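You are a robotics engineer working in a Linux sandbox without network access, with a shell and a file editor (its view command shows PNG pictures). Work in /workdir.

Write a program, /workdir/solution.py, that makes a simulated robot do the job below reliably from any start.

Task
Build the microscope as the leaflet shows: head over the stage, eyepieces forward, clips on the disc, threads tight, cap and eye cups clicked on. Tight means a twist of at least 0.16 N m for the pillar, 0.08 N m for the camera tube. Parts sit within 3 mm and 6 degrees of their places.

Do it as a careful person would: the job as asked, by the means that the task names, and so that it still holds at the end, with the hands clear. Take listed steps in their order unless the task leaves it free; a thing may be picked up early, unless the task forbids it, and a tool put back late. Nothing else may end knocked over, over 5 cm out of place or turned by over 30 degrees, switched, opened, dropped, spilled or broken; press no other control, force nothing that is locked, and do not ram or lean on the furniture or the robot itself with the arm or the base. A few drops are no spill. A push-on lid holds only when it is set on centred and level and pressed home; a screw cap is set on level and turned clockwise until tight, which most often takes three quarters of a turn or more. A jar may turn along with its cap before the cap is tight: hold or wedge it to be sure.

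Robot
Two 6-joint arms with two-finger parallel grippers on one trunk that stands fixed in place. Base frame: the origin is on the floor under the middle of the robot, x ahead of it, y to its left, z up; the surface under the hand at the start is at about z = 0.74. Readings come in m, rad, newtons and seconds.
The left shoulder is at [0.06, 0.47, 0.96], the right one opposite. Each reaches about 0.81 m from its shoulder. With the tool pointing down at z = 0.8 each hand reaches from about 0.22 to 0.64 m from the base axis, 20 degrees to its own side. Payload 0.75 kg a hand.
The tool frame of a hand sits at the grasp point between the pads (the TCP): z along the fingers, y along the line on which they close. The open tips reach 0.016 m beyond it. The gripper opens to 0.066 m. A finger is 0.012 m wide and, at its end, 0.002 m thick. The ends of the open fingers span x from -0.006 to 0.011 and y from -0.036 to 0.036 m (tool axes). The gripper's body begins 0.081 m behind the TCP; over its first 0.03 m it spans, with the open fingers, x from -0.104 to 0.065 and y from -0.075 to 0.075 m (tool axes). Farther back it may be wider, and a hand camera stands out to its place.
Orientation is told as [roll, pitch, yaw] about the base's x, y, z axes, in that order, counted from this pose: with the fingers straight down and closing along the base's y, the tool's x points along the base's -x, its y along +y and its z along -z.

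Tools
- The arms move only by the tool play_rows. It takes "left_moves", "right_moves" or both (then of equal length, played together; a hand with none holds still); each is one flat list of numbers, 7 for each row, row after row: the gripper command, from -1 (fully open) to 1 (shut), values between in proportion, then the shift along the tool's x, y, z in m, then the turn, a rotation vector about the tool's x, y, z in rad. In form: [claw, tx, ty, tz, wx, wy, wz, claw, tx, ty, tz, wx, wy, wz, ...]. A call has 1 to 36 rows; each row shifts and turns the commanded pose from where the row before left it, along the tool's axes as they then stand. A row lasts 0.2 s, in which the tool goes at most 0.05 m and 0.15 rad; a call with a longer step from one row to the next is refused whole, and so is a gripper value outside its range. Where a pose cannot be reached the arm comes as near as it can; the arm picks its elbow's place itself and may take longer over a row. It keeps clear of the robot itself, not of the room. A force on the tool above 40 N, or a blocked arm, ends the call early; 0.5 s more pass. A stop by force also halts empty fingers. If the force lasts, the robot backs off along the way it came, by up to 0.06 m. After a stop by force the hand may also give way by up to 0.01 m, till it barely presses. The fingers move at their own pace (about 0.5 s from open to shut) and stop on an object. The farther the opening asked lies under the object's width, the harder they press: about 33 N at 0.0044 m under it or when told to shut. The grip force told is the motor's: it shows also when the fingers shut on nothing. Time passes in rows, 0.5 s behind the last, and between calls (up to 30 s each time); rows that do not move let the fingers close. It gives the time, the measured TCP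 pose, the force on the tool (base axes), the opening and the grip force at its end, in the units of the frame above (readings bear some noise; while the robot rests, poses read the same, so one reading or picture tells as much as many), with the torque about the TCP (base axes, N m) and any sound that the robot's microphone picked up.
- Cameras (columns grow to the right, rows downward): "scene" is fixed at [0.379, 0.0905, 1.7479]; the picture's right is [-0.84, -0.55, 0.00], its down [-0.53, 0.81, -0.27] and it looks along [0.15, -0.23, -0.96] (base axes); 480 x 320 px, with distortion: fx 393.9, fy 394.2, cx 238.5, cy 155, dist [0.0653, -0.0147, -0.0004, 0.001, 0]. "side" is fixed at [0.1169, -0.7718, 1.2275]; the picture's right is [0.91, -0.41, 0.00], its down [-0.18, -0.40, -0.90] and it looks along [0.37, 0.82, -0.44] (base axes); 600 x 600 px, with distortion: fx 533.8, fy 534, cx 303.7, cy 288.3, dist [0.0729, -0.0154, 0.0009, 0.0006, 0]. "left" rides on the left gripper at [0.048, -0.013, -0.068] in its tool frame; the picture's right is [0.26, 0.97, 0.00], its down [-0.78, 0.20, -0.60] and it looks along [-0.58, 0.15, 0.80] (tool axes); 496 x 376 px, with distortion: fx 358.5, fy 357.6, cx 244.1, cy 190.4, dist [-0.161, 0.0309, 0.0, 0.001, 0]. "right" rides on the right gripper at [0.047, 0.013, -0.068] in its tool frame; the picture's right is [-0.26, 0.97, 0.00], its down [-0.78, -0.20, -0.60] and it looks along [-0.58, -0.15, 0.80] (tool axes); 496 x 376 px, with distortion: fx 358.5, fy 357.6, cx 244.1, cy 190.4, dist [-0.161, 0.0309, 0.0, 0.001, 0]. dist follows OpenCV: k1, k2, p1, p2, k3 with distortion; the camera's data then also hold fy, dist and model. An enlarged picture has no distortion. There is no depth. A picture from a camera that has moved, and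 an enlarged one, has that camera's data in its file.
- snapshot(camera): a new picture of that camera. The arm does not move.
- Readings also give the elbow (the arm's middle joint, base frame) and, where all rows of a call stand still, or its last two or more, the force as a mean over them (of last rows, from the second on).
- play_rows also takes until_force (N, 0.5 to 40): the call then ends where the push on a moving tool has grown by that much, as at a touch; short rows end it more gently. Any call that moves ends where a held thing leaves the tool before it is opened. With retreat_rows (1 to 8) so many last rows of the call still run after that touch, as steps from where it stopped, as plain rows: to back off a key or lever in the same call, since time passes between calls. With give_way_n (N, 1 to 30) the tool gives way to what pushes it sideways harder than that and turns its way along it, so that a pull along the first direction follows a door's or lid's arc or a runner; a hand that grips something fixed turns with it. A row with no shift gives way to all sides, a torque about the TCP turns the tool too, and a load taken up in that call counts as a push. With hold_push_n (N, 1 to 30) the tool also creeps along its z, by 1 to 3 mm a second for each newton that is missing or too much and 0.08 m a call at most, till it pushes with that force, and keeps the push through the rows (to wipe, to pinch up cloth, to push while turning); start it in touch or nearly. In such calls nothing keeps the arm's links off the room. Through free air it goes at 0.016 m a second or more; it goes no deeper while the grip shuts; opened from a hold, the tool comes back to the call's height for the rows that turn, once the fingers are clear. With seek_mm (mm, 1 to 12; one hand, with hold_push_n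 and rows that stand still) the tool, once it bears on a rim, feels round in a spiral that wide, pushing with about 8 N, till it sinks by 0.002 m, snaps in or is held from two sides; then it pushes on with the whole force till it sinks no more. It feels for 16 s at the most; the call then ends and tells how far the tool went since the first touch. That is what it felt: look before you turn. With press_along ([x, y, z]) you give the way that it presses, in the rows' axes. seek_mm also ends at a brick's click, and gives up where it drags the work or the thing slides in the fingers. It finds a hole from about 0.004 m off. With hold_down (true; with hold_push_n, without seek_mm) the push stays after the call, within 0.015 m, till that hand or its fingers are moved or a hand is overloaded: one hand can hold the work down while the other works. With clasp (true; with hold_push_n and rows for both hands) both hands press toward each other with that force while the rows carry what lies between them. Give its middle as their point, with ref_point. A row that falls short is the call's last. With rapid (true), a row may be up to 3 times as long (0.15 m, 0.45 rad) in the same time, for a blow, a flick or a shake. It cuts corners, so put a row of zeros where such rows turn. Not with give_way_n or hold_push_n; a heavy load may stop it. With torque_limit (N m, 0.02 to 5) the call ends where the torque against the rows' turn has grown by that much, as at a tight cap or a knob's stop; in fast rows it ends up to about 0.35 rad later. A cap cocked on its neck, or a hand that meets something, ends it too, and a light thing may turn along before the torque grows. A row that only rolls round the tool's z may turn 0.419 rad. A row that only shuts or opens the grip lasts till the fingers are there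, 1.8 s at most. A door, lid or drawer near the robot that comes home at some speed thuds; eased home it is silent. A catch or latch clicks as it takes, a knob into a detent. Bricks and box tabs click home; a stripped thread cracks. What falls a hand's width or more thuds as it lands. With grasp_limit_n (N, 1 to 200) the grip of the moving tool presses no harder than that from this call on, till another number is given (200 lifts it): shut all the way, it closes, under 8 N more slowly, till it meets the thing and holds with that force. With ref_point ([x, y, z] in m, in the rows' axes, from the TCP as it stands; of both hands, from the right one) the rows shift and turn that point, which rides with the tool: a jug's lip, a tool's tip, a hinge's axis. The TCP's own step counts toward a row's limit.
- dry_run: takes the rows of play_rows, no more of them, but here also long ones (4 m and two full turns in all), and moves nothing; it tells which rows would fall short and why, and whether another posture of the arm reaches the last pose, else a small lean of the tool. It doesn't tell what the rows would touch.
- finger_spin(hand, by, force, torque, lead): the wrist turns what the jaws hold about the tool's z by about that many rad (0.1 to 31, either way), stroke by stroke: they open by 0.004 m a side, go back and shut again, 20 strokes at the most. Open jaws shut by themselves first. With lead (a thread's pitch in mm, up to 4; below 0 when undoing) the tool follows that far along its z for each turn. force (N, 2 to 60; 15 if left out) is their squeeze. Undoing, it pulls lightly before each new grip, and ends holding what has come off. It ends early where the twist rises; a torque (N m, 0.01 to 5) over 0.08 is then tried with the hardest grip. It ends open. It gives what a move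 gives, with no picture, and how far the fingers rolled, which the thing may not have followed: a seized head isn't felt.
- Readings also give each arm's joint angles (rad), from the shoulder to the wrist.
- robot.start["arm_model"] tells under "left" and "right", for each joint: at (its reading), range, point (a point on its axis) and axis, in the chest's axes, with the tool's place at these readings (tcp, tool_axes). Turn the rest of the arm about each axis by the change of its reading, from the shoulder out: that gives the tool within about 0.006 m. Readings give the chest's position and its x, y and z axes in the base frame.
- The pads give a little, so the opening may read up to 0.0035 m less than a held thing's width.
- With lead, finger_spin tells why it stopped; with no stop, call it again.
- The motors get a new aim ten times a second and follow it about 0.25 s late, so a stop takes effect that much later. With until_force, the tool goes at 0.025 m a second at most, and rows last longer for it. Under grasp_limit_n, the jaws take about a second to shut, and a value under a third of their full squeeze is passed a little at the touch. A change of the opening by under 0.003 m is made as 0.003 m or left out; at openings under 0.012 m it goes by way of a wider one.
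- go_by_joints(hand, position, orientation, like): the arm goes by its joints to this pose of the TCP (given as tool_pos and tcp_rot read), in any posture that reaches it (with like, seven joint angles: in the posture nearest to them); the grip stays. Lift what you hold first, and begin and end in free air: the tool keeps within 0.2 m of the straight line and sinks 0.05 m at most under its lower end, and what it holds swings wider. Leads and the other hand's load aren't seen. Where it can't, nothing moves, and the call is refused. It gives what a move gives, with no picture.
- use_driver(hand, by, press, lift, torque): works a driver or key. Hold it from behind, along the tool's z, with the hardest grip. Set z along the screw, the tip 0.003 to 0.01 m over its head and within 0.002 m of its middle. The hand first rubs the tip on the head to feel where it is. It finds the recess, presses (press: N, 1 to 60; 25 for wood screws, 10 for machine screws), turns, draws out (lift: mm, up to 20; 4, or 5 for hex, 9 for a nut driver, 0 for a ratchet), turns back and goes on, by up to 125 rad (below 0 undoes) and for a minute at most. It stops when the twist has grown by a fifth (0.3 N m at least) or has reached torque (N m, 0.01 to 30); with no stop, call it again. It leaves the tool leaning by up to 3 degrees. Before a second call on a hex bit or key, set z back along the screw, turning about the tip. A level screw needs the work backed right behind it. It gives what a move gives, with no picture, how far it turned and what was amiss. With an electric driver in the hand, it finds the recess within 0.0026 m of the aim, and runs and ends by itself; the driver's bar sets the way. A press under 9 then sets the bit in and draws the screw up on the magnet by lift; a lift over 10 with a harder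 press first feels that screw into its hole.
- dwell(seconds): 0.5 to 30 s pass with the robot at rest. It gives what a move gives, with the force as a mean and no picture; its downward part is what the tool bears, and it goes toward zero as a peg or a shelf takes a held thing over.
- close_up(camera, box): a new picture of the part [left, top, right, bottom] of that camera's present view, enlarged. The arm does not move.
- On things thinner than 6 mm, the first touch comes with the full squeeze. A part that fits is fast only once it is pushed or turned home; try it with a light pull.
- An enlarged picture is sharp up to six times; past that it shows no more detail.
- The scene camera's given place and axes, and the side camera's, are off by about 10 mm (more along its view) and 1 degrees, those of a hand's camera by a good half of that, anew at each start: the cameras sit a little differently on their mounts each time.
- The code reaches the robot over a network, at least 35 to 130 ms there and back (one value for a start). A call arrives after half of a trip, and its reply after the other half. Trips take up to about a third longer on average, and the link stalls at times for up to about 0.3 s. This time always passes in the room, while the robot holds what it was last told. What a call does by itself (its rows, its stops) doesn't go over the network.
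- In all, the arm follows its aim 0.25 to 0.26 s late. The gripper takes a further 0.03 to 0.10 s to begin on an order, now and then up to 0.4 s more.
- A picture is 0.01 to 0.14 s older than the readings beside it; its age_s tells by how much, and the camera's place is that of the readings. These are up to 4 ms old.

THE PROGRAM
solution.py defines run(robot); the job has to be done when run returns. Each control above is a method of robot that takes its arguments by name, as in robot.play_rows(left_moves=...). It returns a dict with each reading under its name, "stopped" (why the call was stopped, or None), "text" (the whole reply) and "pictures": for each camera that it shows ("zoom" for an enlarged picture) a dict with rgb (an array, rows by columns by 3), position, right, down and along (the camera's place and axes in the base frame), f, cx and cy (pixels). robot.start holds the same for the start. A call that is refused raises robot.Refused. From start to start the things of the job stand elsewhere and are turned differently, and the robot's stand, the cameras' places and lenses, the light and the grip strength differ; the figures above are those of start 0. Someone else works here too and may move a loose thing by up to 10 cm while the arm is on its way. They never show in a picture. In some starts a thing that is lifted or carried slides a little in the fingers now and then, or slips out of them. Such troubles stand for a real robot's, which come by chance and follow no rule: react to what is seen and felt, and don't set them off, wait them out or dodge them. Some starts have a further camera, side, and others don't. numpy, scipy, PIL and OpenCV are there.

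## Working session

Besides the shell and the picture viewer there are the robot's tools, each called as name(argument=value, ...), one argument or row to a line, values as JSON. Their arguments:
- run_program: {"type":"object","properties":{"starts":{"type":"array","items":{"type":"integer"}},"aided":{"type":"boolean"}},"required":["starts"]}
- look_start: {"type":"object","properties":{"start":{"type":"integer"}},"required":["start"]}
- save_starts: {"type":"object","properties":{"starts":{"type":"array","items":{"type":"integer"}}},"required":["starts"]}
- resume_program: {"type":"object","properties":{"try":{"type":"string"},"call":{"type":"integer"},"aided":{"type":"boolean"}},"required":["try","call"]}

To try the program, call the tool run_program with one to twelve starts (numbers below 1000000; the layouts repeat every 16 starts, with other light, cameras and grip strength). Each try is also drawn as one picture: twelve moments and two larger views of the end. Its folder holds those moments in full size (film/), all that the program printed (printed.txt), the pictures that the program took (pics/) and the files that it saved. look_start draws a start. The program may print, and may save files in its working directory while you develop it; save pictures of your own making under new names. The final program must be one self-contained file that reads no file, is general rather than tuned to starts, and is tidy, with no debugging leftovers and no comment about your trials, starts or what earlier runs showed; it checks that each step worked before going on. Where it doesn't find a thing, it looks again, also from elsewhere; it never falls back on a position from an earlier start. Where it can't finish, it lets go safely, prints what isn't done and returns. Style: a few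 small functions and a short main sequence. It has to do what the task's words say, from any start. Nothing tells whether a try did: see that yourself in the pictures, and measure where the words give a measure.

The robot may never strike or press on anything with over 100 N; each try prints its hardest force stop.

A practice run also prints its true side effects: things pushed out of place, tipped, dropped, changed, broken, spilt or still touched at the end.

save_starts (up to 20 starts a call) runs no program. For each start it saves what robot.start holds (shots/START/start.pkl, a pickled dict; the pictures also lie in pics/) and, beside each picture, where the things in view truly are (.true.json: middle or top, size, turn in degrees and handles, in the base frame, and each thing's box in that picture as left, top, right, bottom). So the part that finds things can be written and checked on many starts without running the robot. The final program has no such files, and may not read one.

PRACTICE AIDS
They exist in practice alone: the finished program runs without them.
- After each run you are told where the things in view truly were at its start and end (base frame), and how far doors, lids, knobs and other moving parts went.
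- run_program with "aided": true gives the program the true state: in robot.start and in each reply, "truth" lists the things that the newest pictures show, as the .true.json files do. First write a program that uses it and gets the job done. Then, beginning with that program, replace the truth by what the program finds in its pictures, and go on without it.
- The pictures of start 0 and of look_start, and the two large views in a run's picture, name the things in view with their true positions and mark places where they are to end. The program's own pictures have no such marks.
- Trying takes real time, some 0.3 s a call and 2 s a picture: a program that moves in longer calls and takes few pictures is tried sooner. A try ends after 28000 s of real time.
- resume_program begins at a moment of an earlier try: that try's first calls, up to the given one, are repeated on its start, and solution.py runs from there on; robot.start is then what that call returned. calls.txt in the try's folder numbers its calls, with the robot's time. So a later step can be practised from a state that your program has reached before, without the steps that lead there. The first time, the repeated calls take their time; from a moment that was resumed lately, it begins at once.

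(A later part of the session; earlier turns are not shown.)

```bash
cd /workdir && cat src/h_handle.py
```

```text
# ---------------------------------------------------------------- picking up and setting down

ANY_WAY = list(np.radians(np.arange(0, 360, 15)))
PADS = 0.012 * UP
CUP_SQUASH = 0.05


class Grip:
    """How a part is taken: the points between the pads (best first), the width there, the squeeze and the ways the hand may head."""

    def __init__(self, points, width, force, headings=None, tilts=range(0, 70, 10)):
        self.points, self.width, self.force = np.array(points) / 1000, width / 1000, force
        self.headings, self.tilts = headings, np.radians(tilts)
        self.opening = min(OPEN, self.width + 0.018)

    def poses(self, fallen):
        """Tool poses in the part's frame, each with a cost for its point, the hand's tilt and its camera's slant."""
        tilts = np.r_[self.tilts, np.radians([75, 90, 120, 135] * fallen)]
        for (rank, point), heading, tilt in itertools.product(enumerate(self.points), self.headings or [0], tilts):
            lean = min(tilt, np.pi - tilt)
            for roll, slant in ((0, lean + 0.63), (np.pi, abs(lean - 0.63)))[:1 + (tilt > 0)]:
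                yield 0.3 * rank + 0.5 * (1 - np.cos(lean)) + (slant / 1.2) ** 4, tool(point, heading, tilt, roll) @ frame(-PADS)


class Way:
    """A hand, its grasp (the tool's pose in the part's frame) and the side to which its wrist has to stay wound, if any."""

    def __init__(self, arm, cost, grasp, wound=0):
        self.arm, self.cost, self.grasp, self.wound = arm, cost, grasp, wound


GRIPS = {
    "disc": Grip([(0, 0, 8.5)], 56, 15),
    "clip": Grip([(0, 0, 17)], 13, 30, ANY_WAY),
    "pillar": Grip([(0, 0, 72), (0, 0, 98), (0, 0, 120), (0, 0, 150)], 25, 35, tilts=range(40, 95, 10)),
    "collar": Grip([(0, 0, 8)], 38, 15, tilts=range(30, 70, 10)),
    "arm": Grip([(-1, 0, 42)], 40, 40, [0], range(20, 70, 5)),
    "cap": Grip([(0, 0, 8)], 26, 25),
    "head": Grip([(12, 0, 70), (17, 0, 72)], 57.8, 40, [0], range(0, 30, 5)),
    "tube": Grip([(0, 0, 32)], 30, 20),
    "camera": Grip([(0, 0, 36)], 40, 25),
    "eyepiece": Grip([(0, 0, 28)], 30, 25),
    "cup": Grip([(0, 0, 13)], 33.2, 0),
}
DRAG = Grip([(19, 0, 75), (19, 0, 80), (22, 0, 83)], 57.8, 40, [0], range(20, 45, 5))
TWISTS = {
    "pillar": Grip([(0, 0, 70)], 28, 200, tilts=range(30, 91, 5)),
    "tube": Grip([(0, 0, 20), (0, 0, 32)], 30, 200, tilts=range(30, 91, 10)),
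    "head": Grip([(0, 0, 9), (0, 0, 13)], 49.6, 200, tilts=range(70, 91, 5)),
}


def spins(T, free):
    return [T @ yawed((0, 0, 0), a) for a in ANY_WAY] if free else [T]


class Station:
    """A place where a part is taken or left: its possible poses, its rise out of them, and a pose it swings on to."""

    def __init__(self, room, thing, poses, rise, spared, on_table=False, taking=False, swing=None):
        self.room, self.thing, self.poses, self.rise, self.spared = room, thing, poses, rise, spared
        self.on_table, self.taking, self.swing = on_table, taking, swing
        self.known = {}

    def rate(self, way):
        """The cost of the easiest pose for this hand and grasp, and that pose."""
        if way not in self.known:
            arm, grip, ranked, best = way.arm, GRIPS[self.thing.kind], [], (np.inf, None)
            for T in self.poses:
                if self.on_table and abs((T @ way.grasp)[2, 1]) > (0.44 if self.thing.kind in ("head", "arm") else 0.14):
                    continue
                postures = [arm.joints(T @ way.grasp)]
                if strain(postures[0]) < 8 and way.wound * (postures[0][3] + postures[0][5]) > -1.2:
                    near = [shifted(T, self.rise) @ way.grasp] + [T @ way.grasp @ frame(-back * UP) for back in (0.02, 0.04, 0.06)]
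                    if self.swing is not None:
                        near += [moved(T, twist(np.eye(4), inv(T) @ self.swing) * share) @ way.grasp for share in (0.33, 0.67, 1)]
                    postures += [arm.joints(U) for U in near]
                    if max(map(strain, postures)) < 8 and max(abs(q - postures[0]).max() for q in postures) < 1.2:
                        toil = max(0, arm.overload(postures[0], self.thing))
                        if toil < 1.15 or not self.taking or self.thing.kind == "head":
                            ranked.append((max(map(strain, postures)) + toil * (1 + self.taking), T, postures))
            gap = grip.opening if self.taking else grip.width + 0.008
            for cost, T, postures in sorted(ranked, key=lambda option: option[0]):
                if cost < best[0]:
                    itself = [Thing(self.thing.kind, T)] * self.taking
                    space = min(self.room.clearance(arm, q, gap, self.room.but(self.thing) + itself, self.spared + itself) for q in postures)
                    if space > 0.003 and cost + 0.006 / space < best[0]:
                        best = cost + 0.006 / space, T
            self.known[way] = best
        return self.known[way]


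def stand(room, thing, T, taking):
    """The station for a part that rests at T: on the table, in its holder or on something else."""
    points = put(thing.mesh.coarse, T)
    bearing = lambda other: T is thing.T and other.mesh.tree.query(put(points, inv(other.T)))[0].min() < 0.003
    spared = [other for other in room.but(thing) if other.kind in HOLDERS or bearing(other)]
    return Station(room, thing, spins(T, thing.kind in ROUND), 0.03 * UP, spared, True, taking)


def best_way(ways, start, end, bound=12):
    """The cheapest way from one station to another, with its cost."""
    best = bound, None
    for way in ways:
        if way.cost < best[0] and way.cost + end.rate(way)[0] < best[0]:
            best = min(best, (way.cost + end.rate(way)[0] + 0.4 * start.rate(way)[0], way), key=lambda option: option[0])
    return best


def spots(room, thing):
    """Free places on the table for a part; one that has fallen over may also be laid on its side."""
    rng, others = np.random.default_rng(thing.tries), room.but(thing)
    heading, may_lie = turn_of(room.one("base").T[:3, :3])[2], thing.T[2, 2] < 0.5
    for _ in range(1500):
        T = yawed((rng.uniform(0.26, 0.68), rng.uniform(room.right_edge, room.left_edge), TABLE), heading + rng.uniform(-1.3, 1.3))
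        if may_lie and rng.random() < 0.5:
            T = T @ yawed((0, 0, 0), rng.uniform(-np.pi, np.pi)) @ resting(thing.mesh, (rng.choice([-90, 90]), 0))
        points = put(thing.mesh.coarse, T)
        if points[:, 1].min() > room.right_edge - 0.02 and room.space(points + 0.02 * UP, np.zeros(len(points)), []) > 0.015 \
                and min(t.mesh.tree.query(put(points, inv(t.T)), distance_upper_bound=0.02)[0].min() for t in others) > 0.02:
            yield T


def ways_to_take(room, thing, grip):
    """The cheapest come first; after a failure, others get their chance."""
    rng, fallen = np.random.default_rng(thing.tries), not (thing.upright or heavy(thing))
    return sorted((Way(arm, cost + rng.uniform(0, 0.4 * (thing.tries - 1)), grasp, wound) for cost, grasp in grip.poses(fallen)
                   for arm in room.arms for wound in ((1, -1) if heavy(thing) else (0,))), key=lambda way: way.cost)


def plan(room, thing, goal):
    """The way to take a part and the station to bring it to: the goal, or a spot where it can be taken anew."""
    ways, start = ways_to_take(room, thing, GRIPS[thing.kind]), stand(room, thing, thing.T, True)
    cost, way = best_way(ways, start, goal)
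    best = cost, way, goal
    if cost > 4.5:
        first, last = (sorted(ways, key=lambda way: way.cost + station.rate(way)[0])[:30] for station in (start, goal))
        easy = [way for way in ways if way.arm is last[0].arm][:12]
        for T in itertools.islice(spots(room, thing), 60):
            there, spot = stand(room, thing, T, True), stand(room, thing, T, False)
            onward = best_way(last, there, goal, best[0] - 1.5)[0]
            if onward > 8 and goal.rate(last[0])[0] < 8 and thing.kind == "arm":
                onward = min(onward, 8 + 0.3 * min(there.rate(way)[0] for way in easy))
            if onward < best[0] - 1.5:
                cost, way = best_way(first, start, spot, min(9, (best[0] - onward - 0.7) / 0.3))
                if way is not None:
                    best = onward + max(1.5, 0.7 + 0.3 * cost), way, spot
    if best[1] is None:
        raise Trouble(f"no hand can bring the {thing.kind} to its place")
    thing.T = start.rate(best[1])[1]
    return best[1:]


def unspun(kind, spread):
    """A round thing's turn about its axis does not show."""
    return [*spread[:5], 1e-4 if kind in ROUND else spread[5]]


def locate(room, arm, thing, view, spread=STANDING, span=0.012, guesses=()):
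    """Corrects a thing's pose from a picture; gives the share of its outline that was found."""
    starts = [inv(view.T) @ T for T in (thing.T, *guesses)]
    T, quality = search(view, thing.mesh, starts, unspun(thing.kind, spread), room.scene(view, arm, thing), span)
    if quality > 0.3:
        thing.move_to(view.T @ T)
    return quality


def check_hold(room, arm, view, spread=(0.001, 0.001, 0.001, 0.01, 0.01, 0.02)):
    """Corrects the held part's pose in the hand from a picture, also where it has slid or swivelled; tells whether it was seen."""
    kind, mesh, camera, down = arm.held.kind, arm.held.mesh, inv(arm.mount), -UP @ arm.pose()[:3, :3] * [1, 0, 1]
    if kind == "cup" and arm.claw < 1:
        mesh = Mesh(*mesh.placed(frame(R=np.eye(3) - CUP_SQUASH * np.outer(arm.hold[1, :3], arm.hold[1, :3]))))
    others, prior = [(fingers(arm.gap), camera)], camera @ arm.hold
    T, quality = search(view, mesh, [prior], unspun(kind, spread), others, 0.002)
    if quality < 0.8:
        above = ((PADS - put(mesh.v, arm.hold)) @ down).max()
        starts = [camera @ frame(PADS + sunk * down, rot([0, a, 0])) @ frame(-PADS) @ arm.hold
                  for sunk in np.arange(0, np.clip(above + 0.004, 0.006, 0.045), 0.005) for a in np.radians(range(-42, 43, 6))]
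        starts = sorted(starts, key=lambda start: -slide(view, mesh, start, 9, others)[1])[:6]
        slid = search(view, mesh, starts, unspun(kind, [0.003] * 3 + [0.05, 0.05, 0.1]), others, 0.004)
        if slid[1] > max(quality + 0.1, 0.4):
            T, quality = slid
    seen = quality > (0.36 if kind == "cup" else 0.3)
    if seen:
        arm.hold = arm.mount @ T
    return seen


def haul(room, arm):
    """Slides a part that is too heavy to be raised so far out along the table, toward the shoulder."""
    start, ways = arm.pose(), []
    inward = (arm.shoulder - start[:3, 3]) * [1, 1, 0]
    load = put(arm.held.mesh.coarse, arm.hold)
    load = load[put(load, start)[:, 2] > TABLE + 0.02]
    for a in np.radians(range(-50, 51, 10)):
        space = 0.02
        for length in np.arange(0.01, 0.2, 0.01):
            T = shifted(start, length * rot(a * UP) @ inward / np.linalg.norm(inward) + 0.002 * UP)
            q = arm.joints(T)
            if q is None:
                break
            space = min(space, room.clearance(arm, q, load=load) + 0.1 * length)
            if arm.overload(q, arm.held) < 0:
                ways.append((space - 0.03 * length, T))
                break
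    if ways:
        arm.line(max(ways, key=lambda way: way[0])[1], pace=0.005)


def reach_for(room, arm, thing, grasp, grip, marks, spread):
    """Puts the open fingers round a thing, guided by the first of the marks that is seen: the thing itself or what it rides on."""
    back, play = lambda distance: thing.T @ grasp @ frame(-distance * UP), (grip.opening - grip.width) / 2
    arm.open()
    room.travel(arm, arm.posture(back(0.06)))
    view, ahead, entry = arm.look(), back(0)[:3, 2], 0.024 * (play < 0.0045)
    mark = next((mark for mark in marks if locate(room, arm, mark, view, spread) > 0.35), None)
    if mark is None:
        thing.lost = not thing.fitted
        raise Trouble(f"the {thing.kind} is not where it was")
    for _ in range(3):
        arm.run_up(back(entry), ahead, 0.028 - entry / 2, 0.2)
        locate(room, arm, mark, arm.look(), np.minimum(spread, [0.002, 0.002, 0.001, 0.004, 0.004, 0.04]), 0.002)
        arm.open(grip.opening)
        miss = arm.feed(back(entry), pace=0.002)
        if abs(miss @ back(0)[:3, 1]) < play / 2 and np.linalg.norm(miss) < 0.005:
            break
    if entry:
        arm.slant(back(0), ahead, 0)
        miss = arm.feed(back(0), pace=0.002)
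    if miss @ ahead > 0.006:
        raise Trouble(f"the fingers did not get round the {thing.kind}")


def close_on(arm, thing, grip):
    if grip.force:
        arm.shut(grip.force)
    else:
        arm.open(grip.width + 0.005)
        arm.open(grip.width)
    if not -0.006 < arm.gap - grip.width < 0.004:
        raise Trouble(f"the fingers did not get hold of the {thing.kind}")


def take(room, arm, thing, grasp, spread=None):
    """Closes the fingers on a part, which they centre between them."""
    grip = GRIPS[thing.kind]
    reach_for(room, arm, thing, grasp, grip, [thing], spread or (STANDING if thing.upright else LOOSE))
    before = arm.pose()
    close_on(arm, thing, grip)
    arm.held, arm.hold, thing.match = thing, inv(before) @ thing.T, 0.0
    arm.hold[1, 3] -= put(PADS, arm.hold @ grasp)[1]
    thing.join(None)


def drag_near(room, head):
    """Where the head stands too far out for a grip that can carry it, drags it nearer by its top edge."""
    start = stand(room, head, head.T, True)
    firm, weak = (best_way(ways_to_take(room, head, grip), start, start, 15)[1] for grip in (GRIPS["head"], DRAG))
    if weak is not None and (firm is None or start.rate(firm)[0] > 7):
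        room.park(room.other(weak.arm))
        take(room, weak.arm, head, weak.grasp)
        haul(room, weak.arm)
        let_go(weak.arm)


def pick(room, arm, thing, grasp):
    """Takes a part and lifts it till it is seen to hang clear; one from the table is put back if it has slid far or does not show."""
    from_table = thing.parent is None
    take(room, arm, thing, grasp)
    if thing.kind == "head" and arm.overload(arm.q, thing) > 0.15:
        haul(room, arm)
    pinched, height = put(PADS, inv(arm.hold)), lambda: (arm.pose() @ arm.hold - thing.T)[2, 3]
    for _ in range(3):
        arm.lift(max(0.03 - height(), 0.012))
        seen = check_hold(room, arm, arm.look(), [0.002] * 3 + [0.02, 0.02, 0.05])
        if from_table and np.linalg.norm(put(pinched, arm.hold) - PADS) > 0.008:
            break
        if seen and height() > 0.018:
            return
    if from_table:
        arm.drive(-UP, height() + 0.004, 2)
        let_go(arm)
        thing.lost = True
    raise Trouble(f"the {thing.kind} does not hang right in the hand")


def in_sight(room, arm, q, thing):
    """The points of a thing's outline that the hand's camera would see at these joint readings."""
    view = copy.copy(arm.last_view)
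    view.T = arm.pose(q) @ arm.mount
    return put(outline(view, thing.mesh, inv(view.T) @ thing.T, room.scene(view, arm, thing), 2000)[0], thing.T)


def go_and_look(room, arm, *things):
    """A picture from where the empty hand sees these things well, and from another side than the last one."""
    points = np.concatenate([put(thing.mesh.v, thing.T) for thing in things])
    middle, distance = (points.min(0) + points.max(0)) / 2, 0.13 + 0.4 * np.linalg.norm(np.ptp(points, axis=0))
    found = list(itertools.islice(sights(room, arm, middle, distance, distance + 0.05, 0.03), 20))
    if not found:
        raise Trouble(f"the {things[0].kind} cannot be looked at")
    novelty = lambda q: min(0.8, np.linalg.norm((arm.pose(q) @ arm.mount - arm.last_view.T)[:3, 2])) + 0.4
    room.park(room.other(arm))
    room.travel(arm, max(found, key=lambda q: np.prod([len(in_sight(room, arm, q, thing)) for thing in things]) * novelty(q) / (6 + strain(q))))
    return arm.look()


def best_sight(room, arm, pose, target, mouth):
    """A posture near the tool pose from which the hand's load leaves most of the target's mouth in sight, if there is one."""
    found, load = [], put(arm.held.mesh.coarse, arm.hold)
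    for step in itertools.product((0, -0.04, 0.04), (0, -0.045, 0.045), (-0.02, -0.05)):
        q = arm.joints(shifted(pose @ frame(step), max(0, 0.005 - (pose[:3, :3] @ step)[2]) * UP))
        if strain(q) < 4 and room.clearance(arm, q, load=load) > 0.008:
            seen = in_sight(room, arm, q, target)
            found.append((np.exp(-np.linalg.norm(seen - mouth, axis=1) / 0.04).sum() * (1 - 4 * np.linalg.norm(step)), q))
    worth, q = max(found, key=lambda sight: sight[0], default=(0, None))
    return q if worth > 5 else None


def come_down(room, arm, goal, direction, distance):
    """Travels to the upper end of the course to a tool pose and goes down it to this distance."""
    room.travel(arm, arm.posture(shifted(goal, -(distance + 0.01) * arm.slant(goal, direction))), 0.015)
    arm.run_up(goal, direction, distance)


def let_go(arm):
    """Opens the fingers and draws them back as far as they can."""
    if arm.held is not None:
        arm.held.move_to(arm.pose() @ arm.hold)
    arm.held = None
    arm.open(min(OPEN, arm.gap + 0.017))
    for back in (0.055, 0.04, 0.025):
        with contextlib.suppress(Trouble):
            return arm.line(arm.pose() @ frame(-back * UP), pace=0.008)


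def set_down(room, arm, T):
    """Leaves the held part on the table."""
    thing = arm.held
    come_down(room, arm, T @ inv(arm.hold), -UP, 0.018)
    check_hold(room, arm, arm.look())
    arm.run_up(T @ inv(arm.hold), -UP, 0.01)
    arm.feed(T @ inv(arm.hold), arm.hold[:3, 3], 0.002, 0.002)
    arm.drive(-UP, 0.008, 2)
    let_go(arm)
    thing.T = frame([*thing.T[:2, 3], T[2, 3]], T[:3, :3])
    thing.lost = thing.kind == "clip" or not thing.upright
```

```bash
cd /workdir && cat src/i_build.py src/j_main.py
```

```text
# ---------------------------------------------------------------- the steps of the leaflet

THREAD_ANGLE, STROKE_SLACK = 5.8 * np.pi, 0.12


class Step:
    """A part's seat on its target (mm), how deep it goes in, by how much it may seem to stay short, and the push that it may take."""

    def __init__(self, name, kind, target, seat, depth, short, force, swings=False, clicks=False, thread=0):
        self.name, self.kind, self.target, self.seat = name, kind, target, frame(seat[:3, 3] / 1000, seat[:3, :3])
        self.depth, self.short, self.thread = depth / 1000, short / 1000, thread / 1000
        self.force, self.swings, self.clicks = force, swings, clicks
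        self.spread = [0.003, 0.003, 0.002] + ([0.004, 0.004, 0.01] if target.kind in ("base", "pillar") else [0.02, 0.02, 0.03])
        self.thing, self.way, self.entry, self.done, self.twists, self.turned = None, None, None, False, [], 0.0

    def place(self):
        return self.target.T @ self.seat


def leaflet(room):
    """The steps in their order; the focus arm is left swung toward the hand that has to bring the heavy head."""
    base, pillar, arm, head, tube = map(room.one, ("base", "pillar", "arm", "head", "tube"))
    yield Step("stage disc", "disc", base, at(-28, 0, 22), 1, 4.5, 0)
    for name, side in (("left", 1), ("right", -1)):
        yield Step(name + " stage clip", "clip", base, at(-28, 56 * side, 23, (0, 0, -90 * side)), 8, 3, 5)
    yield Step("pillar", "pillar", base, at(72, 0, 27), 12, 2.5, 5, thread=5)
    yield Step("stop collar", "collar", pillar, at(z=85), 86, 5, 6)
    toward_hand = -20 * np.sign(room.nearest_first(base)[0].shoulder[1])
    yield Step("focus arm", "arm", pillar, at(z=99, turn=(0, 0, toward_hand)), 72, 4, 11, swings=True)
    yield Step("pillar cap", "cap", pillar, at(z=171), 7, 4.3, 5, clicks=True)
    yield Step("head", "head", arm, at(-100, 0, -28), 46, 4, 10, swings=True)
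    yield Step("camera tube", "tube", head, at(15.3, 0, 91.1), 8.5, 1, 4, thread=3)
    yield Step("camera", "camera", tube, at(z=26), 18, 3, 8)
    for name, side in (("left", 1), ("right", -1)):
        yield Step(name + " eyepiece", "eyepiece", head, ocular(side) @ at(z=-19), 19, 3, 8)
    for name, eyepiece in zip(("left", "right"), [thing for thing in head.riders if thing.kind == "eyepiece"]):
        yield Step(name + " eye cup", "cup", eyepiece, at(z=35), 8, 4.3, 5, clicks=True)


def find_target(room, arm, step, view):
    if locate(room, arm, step.target, view, step.spread, 0.008) < 0.3:
        raise Trouble(f"the {step.target.kind} is not where it was")


def fetch(room, step):
    """Takes a part for this step, by way of a spot on the table where need be; gives the arm and the seat as it is to be entered."""
    thing, seat = step.thing, step.place()
    poses = [seat @ yawed((0, 0, 0), a) for a in np.radians(range(-48, 49, 8))] if step.swings else spins(seat, thing.kind in ROUND)
    goal = Station(room, thing, poses, (step.depth + 0.028) * seat[:3, 2], [step.target], swing=seat if step.kind == "arm" else None)
    for _ in range(4):
        if thing.lost:
            find_all(room, thing)
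        if thing.kind == "head":
            drag_near(room, thing)
        way, station = plan(room, thing, goal)
        room.park(room.other(way.arm))
        if station is goal and (heavy(thing) or thing.tries > 1):
            find_target(room, way.arm, step, go_and_look(room, way.arm, step.target))
        pick(room, way.arm, thing, way.grasp)
        if station is goal:
            spin = inv(seat) @ goal.rate(way)[1]
            way.arm.hold = way.arm.hold @ (np.eye(4) if step.swings else inv(spin))
            return way.arm, step.seat @ (spin if step.swings else np.eye(4))
        set_down(room, way.arm, station.rate(way)[1])
    raise Trouble(f"no hand can bring the {thing.kind} to its place")


def steeper(direction):
    """A slanted push is made more upright, lest it turn the head."""
    return (direction - UP) / np.linalg.norm(direction - UP)


def enter(room, arm, step):
    """Brings the held part in line with its seat, by sight, and lowers it till it is held up."""
    target, seat, top = step.target, step.entry, step.depth
    goal = lambda rise: target.T @ seat @ frame(rise * UP) @ inv(arm.hold)
    sight = None if step.kind == "head" else best_sight(room, arm, goal(top + 0.01), target, put(top * UP, target.T @ seat))
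    if sight is None and not heavy(step.thing) and step.thing.tries < 2:
        raise Trouble(f"the {target.kind} cannot be seen past the {step.kind}")
    if sight is not None:
        room.travel(arm, sight, 0.02)
        view = arm.look()
        check_hold(room, arm, view)
        find_target(room, arm, step, view)
    axis = (target.T @ seat)[:3, 2]
    height = lambda: (arm.pose() - goal(0))[:3, 3] @ axis
    come_down(room, arm, goal(top), -axis, 0.015)
    for tries in range(5):
        arm.feed(goal(top), arm.hold[:3, 3], 0.007)
        if step.kind == "cup":
            arm.shut(40)
        view = arm.look()
        if not check_hold(room, arm, view):
            raise arm.loss() if arm.gap < 0.003 else Trouble(f"the {step.kind} does not hang right in the hand")
        locate(room, arm, target, view, np.minimum(step.spread, [0.001] * 3 + [0.003] * 2 + [0.005]), 0.002)
        miss, heard = arm.feed(goal(top), arm.hold[:3, 3]), arm.sounds
        if np.linalg.norm(np.cross(miss, axis)) < 0.0012 + 0.0002 * tries:
            left = height() - step.thread
            if step.force:
                arm.drive(-axis, left + 0.001 + step.thread - 0.002 * step.clicks, step.force, goal(0), left - step.short)
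            if arm.sounds > heard or height() - step.thread < step.short:
                if step.clicks and arm.sounds == heard:
                    arm.drive(steeper(-axis), height() + 0.004, 26)
                step.done = arm.sounds > heard
                return
            arm.line(shifted(arm.pose(), (top - height()) * axis), pace=0.005)
        arm.run_up(goal(top), -axis, 0.015)
    raise Trouble(f"the {step.kind} does not go in")


def swing(arm, final):
    """Turns the held part about its seat."""
    T = arm.pose() @ arm.hold
    turn = twist(np.eye(4), inv(T) @ final) * [1, 1, 0, 1, 1, 1]
    arm.line(*[moved(T, turn * share) @ inv(arm.hold) for share in np.linspace(0, 1, 8)[1:]])


def offset(room, arm, step):
    """Looks at the part on its target, if need be from elsewhere; gives its shift and turn from the seat."""
    thing, (_, _, left, _, _, turn) = step.thing, twist(np.eye(4), inv(step.place()) @ step.thing.T)
    for elsewhere in (False, True):
        view = go_and_look(room, arm, thing) if elsewhere else arm.look()
        locate(room, arm, step.target, view, np.minimum(step.spread, 0.002 + 0.01 * (np.arange(6) > 2)), 0.004)
        thing.T, *guesses = [step.place() @ yawed(rise * UP, turn) for rise in (np.clip(left, 0, step.depth), *np.linspace(0, step.depth, 4))]
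        if locate(room, arm, thing, view, [0.0015, 0.0015, 0.003, 0.03, 0.03, 0.1], 0.004, guesses) > 0.35:
            return twist(np.eye(4), inv(step.place()) @ thing.T)
    thing.lost = not thing.fitted
    raise Trouble(f"the {step.kind} is not on its seat")


def press(room, step):
    """Pushes a part home with the shut fingertips."""
    thing, options = step.thing, []
    top, gap = thing.mesh.v[:, 2].max() * UP, 0.026 if thing.kind == "cup" else 0.002
    tilts = np.radians((0, 5) if thing.kind == "cup" else range(0, 60, 10))
    for arm, tilt, heading, roll in itertools.product(room.arms, tilts, ANY_WAY, (0, np.pi)):
        touch = tool(top, heading, tilt, roll) @ frame([-0.005 * np.cos(roll) * (tilt > 0.1), 0, -0.016])
        postures = [arm.joints(thing.T @ frame(rise * UP) @ touch) for rise in (-0.008, 0.03)]
        if max(map(strain, postures)) < 5:
            options.append((max(map(strain, postures)) + (tilt + 0.63 * np.cos(roll)) ** 2 + tilt ** 2, arm, touch, postures))
    for _, arm, touch, postures in sorted(options, key=lambda option: option[0]):
        if min(room.clearance(arm, q, gap, room.but(thing, step.target)) for q in postures) > 0.006:
            break
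    else:
        raise Trouble(f"no hand can press the {thing.kind}")
    room.park(room.other(arm))
    arm.open(gap)
    room.travel(arm, postures[1], 0.02)
    locate(room, arm, thing, arm.look(), [0.003] * 3 + [0.01, 0.01, 1e-4], 0.008)
    axis, heard = thing.T[:3, 2], arm.sounds
    arm.run_up(thing.T @ touch, -axis, 0.012)
    arm.feed(thing.T @ touch, 0.016 * UP, 0.001)
    arm.drive(steeper(-axis), 0.025, 30)
    arm.line(shifted(arm.pose(), 0.03 * axis), pace=0.008)
    arm.open()
    arm.line(arm.pose() @ frame(-0.02 * UP))
    if arm.sounds == heard and offset(room, arm, step)[2] > 0.0015:
        raise Trouble(f"the {thing.kind} does not click")


def stroke(room, thing, arms):
    """The hand, the grasp and the clockwise run of headings with which an upright part is best turned."""
    grip, options = TWISTS[thing.kind], []
    for arm, point, tilt, roll in itertools.product(arms, grip.points, grip.tilts, (0, np.pi)):
        grasp, run = tool(point, 0, tilt, roll) @ frame(-0.008 * UP), []
        for a in np.arctan2(*(thing.T[:3, 3] - arm.shoulder)[1::-1]) + np.radians(range(120, -121, -8)):
            postures = [arm.joints(yawed(thing.T[:3, 3], a) @ grasp @ frame(-back * UP)) for back in (0, 0.06)]
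            if max(map(strain, postures)) > 4 or min(room.clearance(arm, q, grip.opening, spared=[thing, thing.parent], alone=len(arms) > 1)
                                                     for q in postures) < 0.004:
                run = []
                continue
            run = (run[-8:] if run and abs(postures[0] - run[-1][1]).max() < 0.45 else []) + [(a, postures[0])]
            options.append((len(run) + 2 * tilt - 0.5 * max(strain(q) for _, q in run), arm, grasp, [a for a, _ in run]))
    if not options or len(max(options, key=lambda option: option[0])[3]) < 4:
        raise Trouble(f"no hand can turn the {thing.kind}")
    return max(options, key=lambda option: option[0])[1:]


def reach_round(room, arm, thing, grasp, heading):
    """Puts the open fingers round a fitted part; what the part stands on is the better guide where the camera can see it."""
    marks = [thing] if thing.kind == "head" or thing.kind == "pillar" and grasp[2, 0] < 0 else [thing.parent, thing]
    spread = [0.004, 0.004, 0.002] + ([0.004, 0.004, 0.02] if thing.kind == "pillar" else [0.02, 0.02, 0.06])
    reach_for(room, arm, thing, inv(thing.T) @ yawed(thing.T[:3, 3], heading) @ grasp, TWISTS[thing.kind], marks, spread)


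def screw(room, step, arms):
    """Turns a part down the whole of its thread, stroke by stroke, till the twist has risen and the fingers slip on it."""
    thing, grip = step.thing, TWISTS[step.kind]
    arm, grasp, run = stroke(room, thing, arms)
    hand, middle = lambda a: yawed(thing.T[:3, 3], a) @ grasp, len(run) // 2
    if len(arms) > 1:
        room.park(room.other(arm))
    reach_round(room, arm, thing, grasp, run[middle])
    twists, tight, most = step.twists, False, step.turned + 1.6 * THREAD_ANGLE
    while not tight and step.turned < most:
        arm.line(*map(hand, run[middle::-1]), pace=0.03)
        close_on(arm, thing, grip)
        arm.line(*map(hand, run[1:]), pace=0.03)
        twists.append((arm.torque + np.cross((arm.pose() - thing.T)[:3, 3], arm.force))[2])
        step.turned += run[0] - run[-1] - STROKE_SLACK
        tight = step.turned > THREAD_ANGLE and min(twists[-2:]) > np.percentile(twists, 30) + 0.09
        arm.open(grip.opening)
        arm.line(*map(hand, run[:middle - 1:-1]), pace=0.03)
        locate(room, arm, step.target, arm.look(), np.minimum(step.spread, 0.003) * [1, 1, 0.3, 1, 1, 15], 0.006)
    let_go(arm)
    thing.T = step.place()
    if not tight:
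        raise Trouble(f"the {step.kind} did not get tight")
    return arm


def screw_on_head(room, step):
    """Screws with the nearer hand while the other one keeps the head from turning along."""
    head = step.target
    turner, holder = room.nearest_first(head)
    room.park(turner)
    _, grasp, run = stroke(room, head, [holder])
    reach_round(room, holder, head, grasp, np.median(run))
    close_on(holder, head, TWISTS["head"])
    room.park(screw(room, step, [turner]))
    let_go(holder)
    return holder


def turn_head(room, arm, swivel, turn):
    """Swivels the head round the pillar by one angle and, as far as one stroke goes, turns it about its own axis by another."""
    head, pivot, across = room.one("head"), room.one("pillar").T[:3, 3], room.one("base").T[:3, 1]
    _, grasp, run = stroke(room, head, [arm])
    turn = np.clip(turn, run[-1] - run[0], run[0] - run[-1])
    reach_round(room, arm, head, grasp, np.median(run) - turn / 2)
    close_on(arm, head, TWISTS["head"])
    hold = inv(arm.pose()) @ shifted(head.T, arm.pose()[:3, 1] * ((arm.pose() - head.T)[:3, 3] @ arm.pose()[:3, 1]))
    path = [frame(pivot + rot(share * swivel * UP) @ (head.T[:3, 3] - pivot), rot(share * turn * UP) @ head.T[:3, :3]) @ inv(hold)
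            for share in (0.25, 0.5, 0.75, 1)]
    arm.line(*path, pace=0.005)
    aim = path[-1]
    for _ in range(5):
        lag = (path[-1] - arm.pose())[:3, 3] @ across
        if abs(lag) < 0.0004:
            break
        aim = shifted(aim, 0.8 * lag * across)
        arm.line(aim)
    head.move_to(arm.pose() @ hold)
    let_go(arm)


def straighten(room, slack):
    """Turns the head and the focus arm till the head stands over the stage with its eyepieces forward."""
    base, bracket, head = map(room.one, ("base", "arm", "head"))
    arm = room.nearest_first(head)[0]
    for tries in range(7):
        view = go_and_look(room, arm, head, base)
        for thing, spread in ((base, [0.004, 0.004, 0.002, 0.004, 0.004, 0.02]), (head, [0.003, 0.006, 0.002, 0.02, 0.02, 0.1])):
            if locate(room, arm, thing, view, spread) < 0.4:
                raise Trouble(f"the {thing.kind} is not where it was")
        _, aside, *_, turn = twist(np.eye(4), inv(base.T) @ head.T)
        swivel = np.arcsin(np.clip(aside / 0.1, -1, 1))
        bracket.T = frame(bracket.T[:3, 3], base.T[:3, :3] @ rot(-swivel * UP))
        if abs(aside) < slack * (0.0008 + 0.0002 * tries) and abs(turn) < slack * (0.018 + 0.004 * tries):
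            return
        turn_head(room, arm, swivel, -turn)
    raise Trouble("the head does not stay over the stage")


# ---------------------------------------------------------------- the whole job

def put_aside(room, arm):
    """Leaves what the hand holds on the table."""
    thing, way = arm.held, Way(arm, 0, inv(arm.hold))
    stations = [stand(room, thing, T, False) for T in itertools.islice(spots(room, thing), 40)]
    _, T = min((station.rate(way) for station in stations), key=lambda rated: rated[0], default=(0, None))
    if T is None:
        raise Trouble(f"there is no room to put the {thing.kind} down")
    set_down(room, arm, T)


def hands_clear(room):
    """Empties both hands and takes them out of the way."""
    for arm in sorted(room.arms, key=lambda arm: -arm.reading[2, 3]):
        if arm.held is None and room.clearance(arm, arm.q) < 0.012:
            let_go(arm)
    for arm in sorted(room.arms, key=lambda arm: -arm.reading[2, 3]):
        if arm.held is not None:
            put_aside(room, arm)
        room.park(arm)


def leave(arm, step, swung):
    """Lets go of a part on its seat, and notes how it was held."""
    if swung:
        swing(arm, step.place())
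    step.way = Way(arm, 0, inv(arm.hold))
    let_go(arm)


def fit_part(room, step):
    """Fetches the part, unless it is on its seat already, and leaves it there; where it does not sit right, it is taken again."""
    thing = step.thing
    if step.way is None or np.linalg.norm((inv(step.place()) @ thing.T)[:3, 3] / [0.008, 0.008, step.depth + 0.012]) > 1:
        arm, step.entry = fetch(room, step)
        enter(room, arm, step)
        leave(arm, step, step.kind == "arm")
    for tries in range(4):
        arm = step.way.arm
        miss = offset(room, arm, step)
        seated = np.linalg.norm(miss[:2]) < 0.002 + 0.0003 * tries and miss[2] - step.thread < 0.0025 + 0.002 * step.clicks \
            and np.linalg.norm(miss[3:5]) < 0.07
        if step.done or seated and (step.kind != "clip" or abs(miss[5]) < 0.045 + 0.01 * tries):
            return thing.join(step.target)
        take(room, arm, thing, step.way.grasp, [0.002] * 3 + [0.03, 0.03, 0.1])
        if not seated:
            arm.line(shifted(arm.pose(), (step.depth + 0.015 - miss[2]) * step.place()[:3, 2]), pace=0.005)
            enter(room, arm, step)
        leave(arm, step, step.kind in ("arm", "clip"))
    raise Trouble(f"the {step.kind} does not sit right")


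def carry_out(room, step):
    """Does one step of the leaflet: fits its part, tightens it or presses it till it clicks, and keeps the head over the stage."""
    step.thing = step.thing or next(thing for thing in room.all(step.kind) if not thing.fitted)
    if not step.thing.fitted:
        find_all(room, step.thing)
        step.thing.tries += 1
        fit_part(room, step)
    if step.kind == "pillar" and not step.done:
        screw(room, step, room.arms)
    elif step.kind == "tube" and not step.done:
        screw_on_head(room, step)
    elif step.clicks and not step.done:
        press(room, step)
    step.done = True
    if room.one("head").fitted:
        straighten(room, 1 if step.name == "right eye cup" else 2.5)


def set_up(room, arm):
    """Calibrates an arm, and makes sure that the base has stood still meanwhile."""
    base = room.one("base")
    review(room)
    before, arm.errors, arm.mount = base.T, np.zeros(18), arm.given_mount
    calibrate(room, arm)
    room.park(arm)
    review(room)
    if np.linalg.norm(put(BASE_MARKS, before) - put(BASE_MARKS, base.T), axis=1).max() > 0.004:
        raise Trouble("the base has been moved")


def persist(room, name, action, subject):
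    """Begins an action anew, with clear hands, whenever something goes amiss."""
    for _ in range(6):
        try:
            hands_clear(room)
            return action(room, subject)
        except (Trouble, room.robot.Refused) as trouble:
            print(f"{name}: {trouble}")
    raise Trouble(f"gave up at the {name}")


def wind_up(room):
    """Leaves the hands empty and clear; what cannot be put aside is lowered where it is."""
    for _ in range(3):
        with contextlib.suppress(Trouble, room.robot.Refused):
            return hands_clear(room)
        for arm in room.arms:
            if arm.held is not None:
                with contextlib.suppress(Trouble, room.robot.Refused):
                    arm.drive(-UP, 0.35, 2)
                    let_go(arm)


def run(robot):
    room, done = Room(robot), []
    try:
        for arm in room.arms:
            arm.jump(room.home(arm))
        survey(room)
        for arm in room.arms:
            persist(room, f"calibration of the {arm.name} arm", set_up, arm)
        for step in leaflet(room):
            persist(room, step.name, carry_out, step)
            done.append(step.name)
        print("The microscope is built.")
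    except (Trouble, robot.Refused) as trouble:
        print(f"Not finished: {trouble}. Only these steps are done: {', '.join(done) or 'none'}.")
    wind_up(room)
```

```bash
cd /workdir && cat dev/hook.py dev/util.py; cat dev/lg.sh; cat dev/cp.py
```

```text
# ---- dev hooks
import re,pickle,time,base64,zlib
_run=run
np.set_printoptions(precision=2,suppress=True,linewidth=200)
NAME={'microscope base':'base','stage disc':'disc','stage clip':'clip','stop collar':'collar','focus arm':'arm','microscope head':'head','eyepiece':'eyepiece','microscope camera':'camera','pillar':'pillar','pillar cap':'cap','eye cup':'cup','camera tube':'tube','eyepiece rest':'rest'}
def true_pose(t):
    k=NAME[t['name']]; yaw=np.radians(t['yaw']+(0 if k=='clip' else 90)); R=rot([0,0,yaw])
    off={'clip':-0.0155,'arm':0.056,'head':0.0114}.get(k,0)
    p=np.array(t['centre'])+R@[off,0,0]; p[2]=t['foot_top_z'][0]
    return k,frame(p,R)
def true_things(truth):
    B=[true_pose(t) for t in truth if t['name'] in NAME]
    for k,T in list(B):
        if k in('camera','pillar'): U=T.copy(); U[2,3]=0.74; B.append(({'camera':'cradle','pillar':'foot'}[k],U))
    return [Thing(k,T) for k,T in B]
class DEV: save=False; calls=0; n=0; fits=[]; log=None; clock=0; truth=None
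def log(*a):
    if DEV.log is None: DEV.log=open('log.txt','w')
    print('[%d %.0fs]'%(DEV.calls,DEV.clock),*a,file=DEV.log,flush=True)
def mm(d): return np.round(np.array(d)*1000,1)
def tw(d): return np.round(np.array(d)*[1e3,1e3,1e3,57.3,57.3,57.3],1)
class Spy:
    Refused=None
    def __init__(s,r): s.r=r; s.start=r.start; s.Refused=r.Refused
    def __getattr__(s,k):
        f=getattr(s.r,k)
        def g(**kw):
            r=f(**kw); DEV.calls+=1; DEV.clock=r.get('clock',DEV.clock)
            if r.get('truth'): DEV.truth=r['truth']
            if r['stopped']: log('STOPPED',k,r['stopped'])
            for l in r['text'].split('\n'):
                if not re.match(r'(clock|(left|right)_[a-z_ ]+|chest [a-z]+):|.*joints allow|stops so far|stopped in',l) and k in('play_rows','dwell','finger_spin'): log('TEXT',l[:200])
            return r
        return g
def draw(view,scene,others=(),k=1,gam=0.6):
    im=cv2.resize((255*(view.rgb[:,:,::-1]/255.)**gam).astype(np.uint8),None,fx=k,fy=k,interpolation=cv2.INTER_CUBIC)
    for i,(m,T) in enumerate(scene):
        P=outline(view,m,T,[*scene,*others],500)[0]
        for u,v in (view.pixels(put(P,T))+0.5)*k-0.5:
            u,v=int(round(u)),int(round(v)); im[v:v+k,u:u+k]=[(0,0,255),(0,255,0),(255,0,255),(255,255,0)][i%4]
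    return im
def kind_of(m): return next((k for k,v in SHAPES.items() if v is m),None) or next((k for k,v in SHAPES.items() if v.v.shape==m.v.shape and (v.tone==m.tone).all()),'fingers')
_fit=fit
cv2.setNumThreads(1)
def fit(view,mesh,T,prior,spread,others=(),reaches=(8,6,4,3,2,2,1.5,1.5)):
    U,q=_fit(view,mesh,T,prior,spread,others,reaches)
    if not hasattr(view,'id') or view.owner!=id(view):
        view.id=DEV.n; DEV.n+=1; view.owner=id(view); view.fits={}; view.call=DEV.calls; DEV.fits.append(view)
        while len(DEV.fits)>3: flush(DEV.fits.pop(0))
    k=kind_of(mesh); view.fits[k]=(mesh,U,q,others,prior,spread)
    return U,q
_search=search
def search(view,mesh,starts,spread,others,span):
    old=getattr(view,'best',{}).get(kind_of(mesh)); T,q=_search(view,mesh,starts,spread,others,span)
    new=(mesh,T,q,others,starts[0],spread); view.best=getattr(view,'best',{})
    view.fits[kind_of(mesh)]=view.best[kind_of(mesh)]=new if old is None or q>old[2]+.08 else old
    return T,q
def flush(v):
    if not DEV.save: return
    im=draw(v,[f[:2] for f in v.fits.values()],list(v.fits.values())[0][3])
    cv2.putText(im,'%d c%d '%(v.id,v.call)+' '.join('%s %.2f'%(k,f[2]) for k,f in v.fits.items()),(60,12),0,0.45,(0,255,255),1)
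    cv2.imwrite('v%03d.jpg'%v.id,im,[1,92])
    with open('views.pkl','ab') as o: pickle.dump(dict(id=v.id,call=v.call,rgb=cv2.imencode('.png',v.rgb)[1],T=v.T,f=v.f,c=v.centre,fits={k:(f[1],f[2],[(kind_of(m),T,m.v if kind_of(m)=='fingers' else None) for m,T in f[3]],f[4],f[5]) for k,f in v.fits.items()}),o)
def dump():
    while DEV.fits: flush(DEV.fits.pop(0))
def checkpoint(room,name):
    idx=lambda t:None if t is None else room.things.index(t)
    st=dict(calls=DEV.calls,edges=(room.right_edge,room.left_edge,room.scene_error),things=[(t.kind,t.T,idx(t.parent),{k:v for k,v in t.__dict__.items() if k not in('kind','T','mesh','parent','riders')}) for t in room.things],
        arms=[({k:v for k,v in a.__dict__.items() if k not in('robot','held','reply','last_view')},idx(a.held)) for a in room.arms])
    pickle.dump(st,open('cp_%s.pkl'%name,'wb')); log('CHECKPOINT',name,'call',DEV.calls)
def restore(robot,blob):
    st=pickle.loads(zlib.decompress(base64.b64decode(blob))); room=Room.__new__(Room); room.robot=robot; room.settled=None; DEV.calls=st['calls']; room.right_edge,room.left_edge,room.scene_error=(*st['edges'],0)[:3]
    room.things=[Thing(k,T) for k,T,p,d in st['things']]
    for t,(k,T,p,d) in zip(room.things,st['things']):
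        t.__dict__.update(d); t.match=t.match if t.match<9 else 0.
        if p is not None: t.join(room.things[p])
    room.arms=[]
    for d,h in st['arms']:
        a=Arm.__new__(Arm); a.__dict__.update(d); a.robot=robot; a.reply=dict(clock=0,stopped=None); a.last_view=View(dict(right=[1,0,0],down=[0,1,0],along=[0,0,1],position=[0,0,0],f=310,cx=247.5,cy=187,rgb=np.zeros((375,496,3),np.uint8))); a.held=None if h is None else room.things[h]; room.arms.append(a)
    return room
def truth(room):
    "fresh truth from the scene and side cameras"
    out={}
    for c in('scene','side'):
        if c in CAMS:
            for t in room.robot.snapshot(camera=c).get('truth',[]):
                if t['name'] in NAME: out.setdefault(next((k for k in out if k[0]==NAME[t['name']] and np.linalg.norm(np.subtract(k[1],t['centre']))<.004),(NAME[t['name']],tuple(t['centre']))),t)
    return list(out.values())
CAMS=('scene','side')
def run(robot):
    robot=Spy(robot); DEV.save=True
    try: main(robot)
    except Exception as e:
        import traceback; log('CRASH',traceback.format_exc()); print('CRASH',repr(e))
    finally: dump()
_plan=plan
def way_text(way,*Ts):
    g=way.grasp; qs=[way.arm.joints(T@g) for T in Ts]
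    return '%s%d%s h%d '%(way.arm.name[0].upper(),round(np.degrees(np.arccos(-g[2,2]))),'^' if g[2,0]>.01 else '',np.degrees(np.arctan2(g[1,2],g[0,2])) if g[2,2]>-.999 else 999)+' '.join(str(np.degrees(q).round().astype(int)) for q in qs)
def plan(room,thing,goal):
    t=time.process_time(); way,st=_plan(room,thing,goal)
    log('plan',thing.kind,'direct' if st is goal else 'SPOT',way_text(way,thing.T,st.rate(way)[1]),'cost %.1f cpu %.1f'%(st.rate(way)[0],time.process_time()-t))
    return way,st
_look_for=look_for
def look_for(room,view,thing):
    t=time.process_time(); log('LOOKFOR',thing.kind,mm(thing.T[:3,3])); _look_for(room,view,thing); log('LOOKED',thing.kind,'LOST' if thing.lost else '',mm(put(thing.mesh.middle,thing.T)),'axis',thing.T[:3,2],'cpu %.0f'%(time.process_time()-t),true_of(room,thing))
def true_of(room,thing):
    c=[t for t in (truth(room) if DEV.truth else []) if NAME[t['name']]==thing.kind]
    if not c: return ''
    t=min(c,key=lambda t:np.linalg.norm(t['centre']-put(thing.mesh.middle,thing.T))); return 'TRUE %s tilt %d'%(mm(t['centre']),t['tilt'])
_make_out=make_out
def make_out(room,thing):
    T=thing.T; DEV.quiet=True
    try: q,U=_make_out(room,thing)
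    finally: DEV.quiet=False
    log(' make_out',mm(put(thing.mesh.middle,T)),T[:3,2],'-> q%.2f'%q,mm(put(thing.mesh.middle,U)),U[:3,2]); return q,U
DEV.quiet=False
_locate=locate
def locate(room,arm,thing,view,*a):
    T=thing.T.copy(); q=_locate(room,arm,thing,view,*a)
    if arm is not None and not DEV.quiet: log(' locate',thing.kind,'v%d q%.2f'%(view.id,q),tw(twist(T,thing.T)),'at',mm(thing.T[:3,3]))
    return q
_ch=check_hold
def check_hold(room,arm,view,*a):
    T=arm.pose()@arm.hold; r=_ch(room,arm,view,*a); log(' hold',arm.held.kind,'v%d q%.2f'%(view.id,view.fits[arm.held.kind][2]),tw(twist(T,arm.pose()@arm.hold)),'gap',mm(arm.gap),''if r else'UNSEEN'); return r
_feed=Arm.feed
def feed(s,goal,*a,**k):
    c=DEV.calls; r=_feed(s,goal,*a,**k); log(' feed',DEV.calls-c,'miss',mm(r),tw(twist(s.pose(),goal))[3:],'F',s.force); return r
Arm.feed=feed
_drive=Arm.drive
def drive(s,direction,depth,force,*a,**k):
    c=DEV.calls; T=s.pose(); h=s.sounds; r=_drive(s,direction,depth,force,*a,**k); log(' drive',DEV.calls-c,'of',mm(depth),force,'N got',mm(r),tw(twist(T,s.pose())),'F',s.force,'CLICK'*(s.sounds>h)); return r
Arm.drive=drive
def show(room,*kinds):
    for t in truth(room):
        if NAME[t['name']] in kinds:
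            k,T=true_pose(t); log('  TRUE',k,mm(T[:3,3]),'yaw',(t['yaw']+90),'tilt',t['tilt'],'z',t['foot_top_z'])
def peek(room,p,tag,half=60):
    if 'side' not in CAMS: return
    s=room.side; d=np.array(p)-s['position']; z=d@s['along']; u=s['cx']+s['f']*(d@s['right'])/z; v=s['cy']+s['f']*(d@s['down'])/z
    im=room.robot.close_up(camera='side',box=[int(a) for a in(u-half,v-half,u+half,v+half)])['pictures']['zoom']['rgb']
    cv2.imwrite('p%04d_%s.jpg'%(DEV.calls,tag),im[:,:,::-1])
def begin(robot,both=True):
    global CAMS
    if BLOB: room=restore(robot,BLOB); room.side=robot.snapshot(camera='side')['pictures']['side']; return room
    CAMS=[c for c in CAMS if c in robot.start['pictures']]
    room=Room(robot); room.side=robot.start['pictures'].get('side')
    for a in room.arms: a.jump(room.home(a))
    room.things=true_things(truth(room)); log([t.kind for t in room.things])
    if not room.all('rest'):
        e=sorted(room.all('eyepiece')+room.all('clip'),key=lambda t:t.T[1,3]); d=(e[-1].T-e[0].T)[:3,3]; T=yawed((*e[0].T[:2,3],.74),np.arctan2(-d[0],d[1]))@frame((0,.079,0)); room.things.append(Thing('rest',T))
    room.left_edge=max(.18,room.one('head').T[1,3]+.055); room.right_edge=min(t.T[1,3] for t in room.things)
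    for a in room.arms[::-1]:
        calibrate(room,a); log('errors',np.degrees(a.errors[:9]),mm(a.errors[9:12]),tw(a.errors[12:]))
        if a.name=='left': room.park(a)
    checkpoint(room,'cal'); return room
def M(x=0,y=0,z=0,yaw=0): return yawed(np.array([x,y,z])/1000,np.radians(yaw))
_ru=Arm.run_up
def run_up(s,goal,direction,distance,*a):
    r=_ru(s,goal,direction,distance,*a); log(' run_up off',mm(s.pose()[:3,3]-(goal[:3,3]-distance*s.course[0])),'F',s.force); return r
Arm.run_up=run_up
_route=route
def route(*a):
    t=time.process_time(); r=_route(*a); t=time.process_time()-t
    if t>4: log(' route',r and len(r),'cpu %.1f'%t)
    return r
TRACE=[]
_play=Arm.play
def play(s,rows,**o):
    r=_play(s,rows,**o); TRACE.append((DEV.calls,DEV.clock,s.name,len(rows),inverse(s.shoulder,s.aim,s.q),s.q,s.pose(),s.force,s.torque,s.gap,s.held and s.held.kind)); return r
Arm.play=play
_dump=dump
def dump(): _dump(); pickle.dump(TRACE,open('trace.pkl','wb'))
#!/bin/bash
# lg.sh run [from-pattern] : condensed log
f=$(ls -d /workdir/runs/$1* | head -1)/log.txt
sed -n "/${2:-.}/,\$p" $f | grep -v "run_up off\|^ *File\|^    \|CHECKPOINT" | sed 's/  */ /g; s/\[ /[/g' | cut -c1-${3:-150}
# load a checkpoint offline: exec(open('dev/cp.py').read()); room=cp('runs/..../cp_x.pkl')
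exec(open('/workdir/dev/cover.py').read().split("def setup")[0])
import builtins
print=builtins.print
def log(*a): builtins.print(*a)
def cp(f):
    r=Fake(0); r.Refused=KeyError
    return restore(r,base64.b64encode(zlib.compress(open(f,'rb').read())))
def views(r):
    out={}
    for d in records(glob.glob('/workdir/runs/%s*'%r)[0]+'/views.pkl'):
        T=d['T']; v=View(dict(position=T[:3,3],right=T[:3,0],down=T[:3,1],along=T[:3,2],f=d['f'],cx=d['c'][0],cy=d['c'][1],rgb=cv2.imdecode(d['rgb'],1))); v.saved=d['fits']; v.call=d['call']; out[d['id']]=v
    return out
def others_of(f): return [(fingers(2*abs(v[:,1]).min()) if k=='fingers' else SHAPES[k],T) for k,T,v in f[2]]
def records(f):
    f=open(f,'rb')
    while True:
        try: d=pickle.load(f)
        except EOFError: return
        yield from d if isinstance(d,list) else [d]
def load_view(f):
    d=pickle.load(open(f[:-4]+'.pkl','rb')); T=d['T']
    return View(dict(position=T[:3,3],right=T[:3,0],down=T[:3,1],along=T[:3,2],f=d['f'],cx=d['c'][0],cy=d['c'][1],rgb=cv2.imread(f)[:,:,::-1].copy())),d
```

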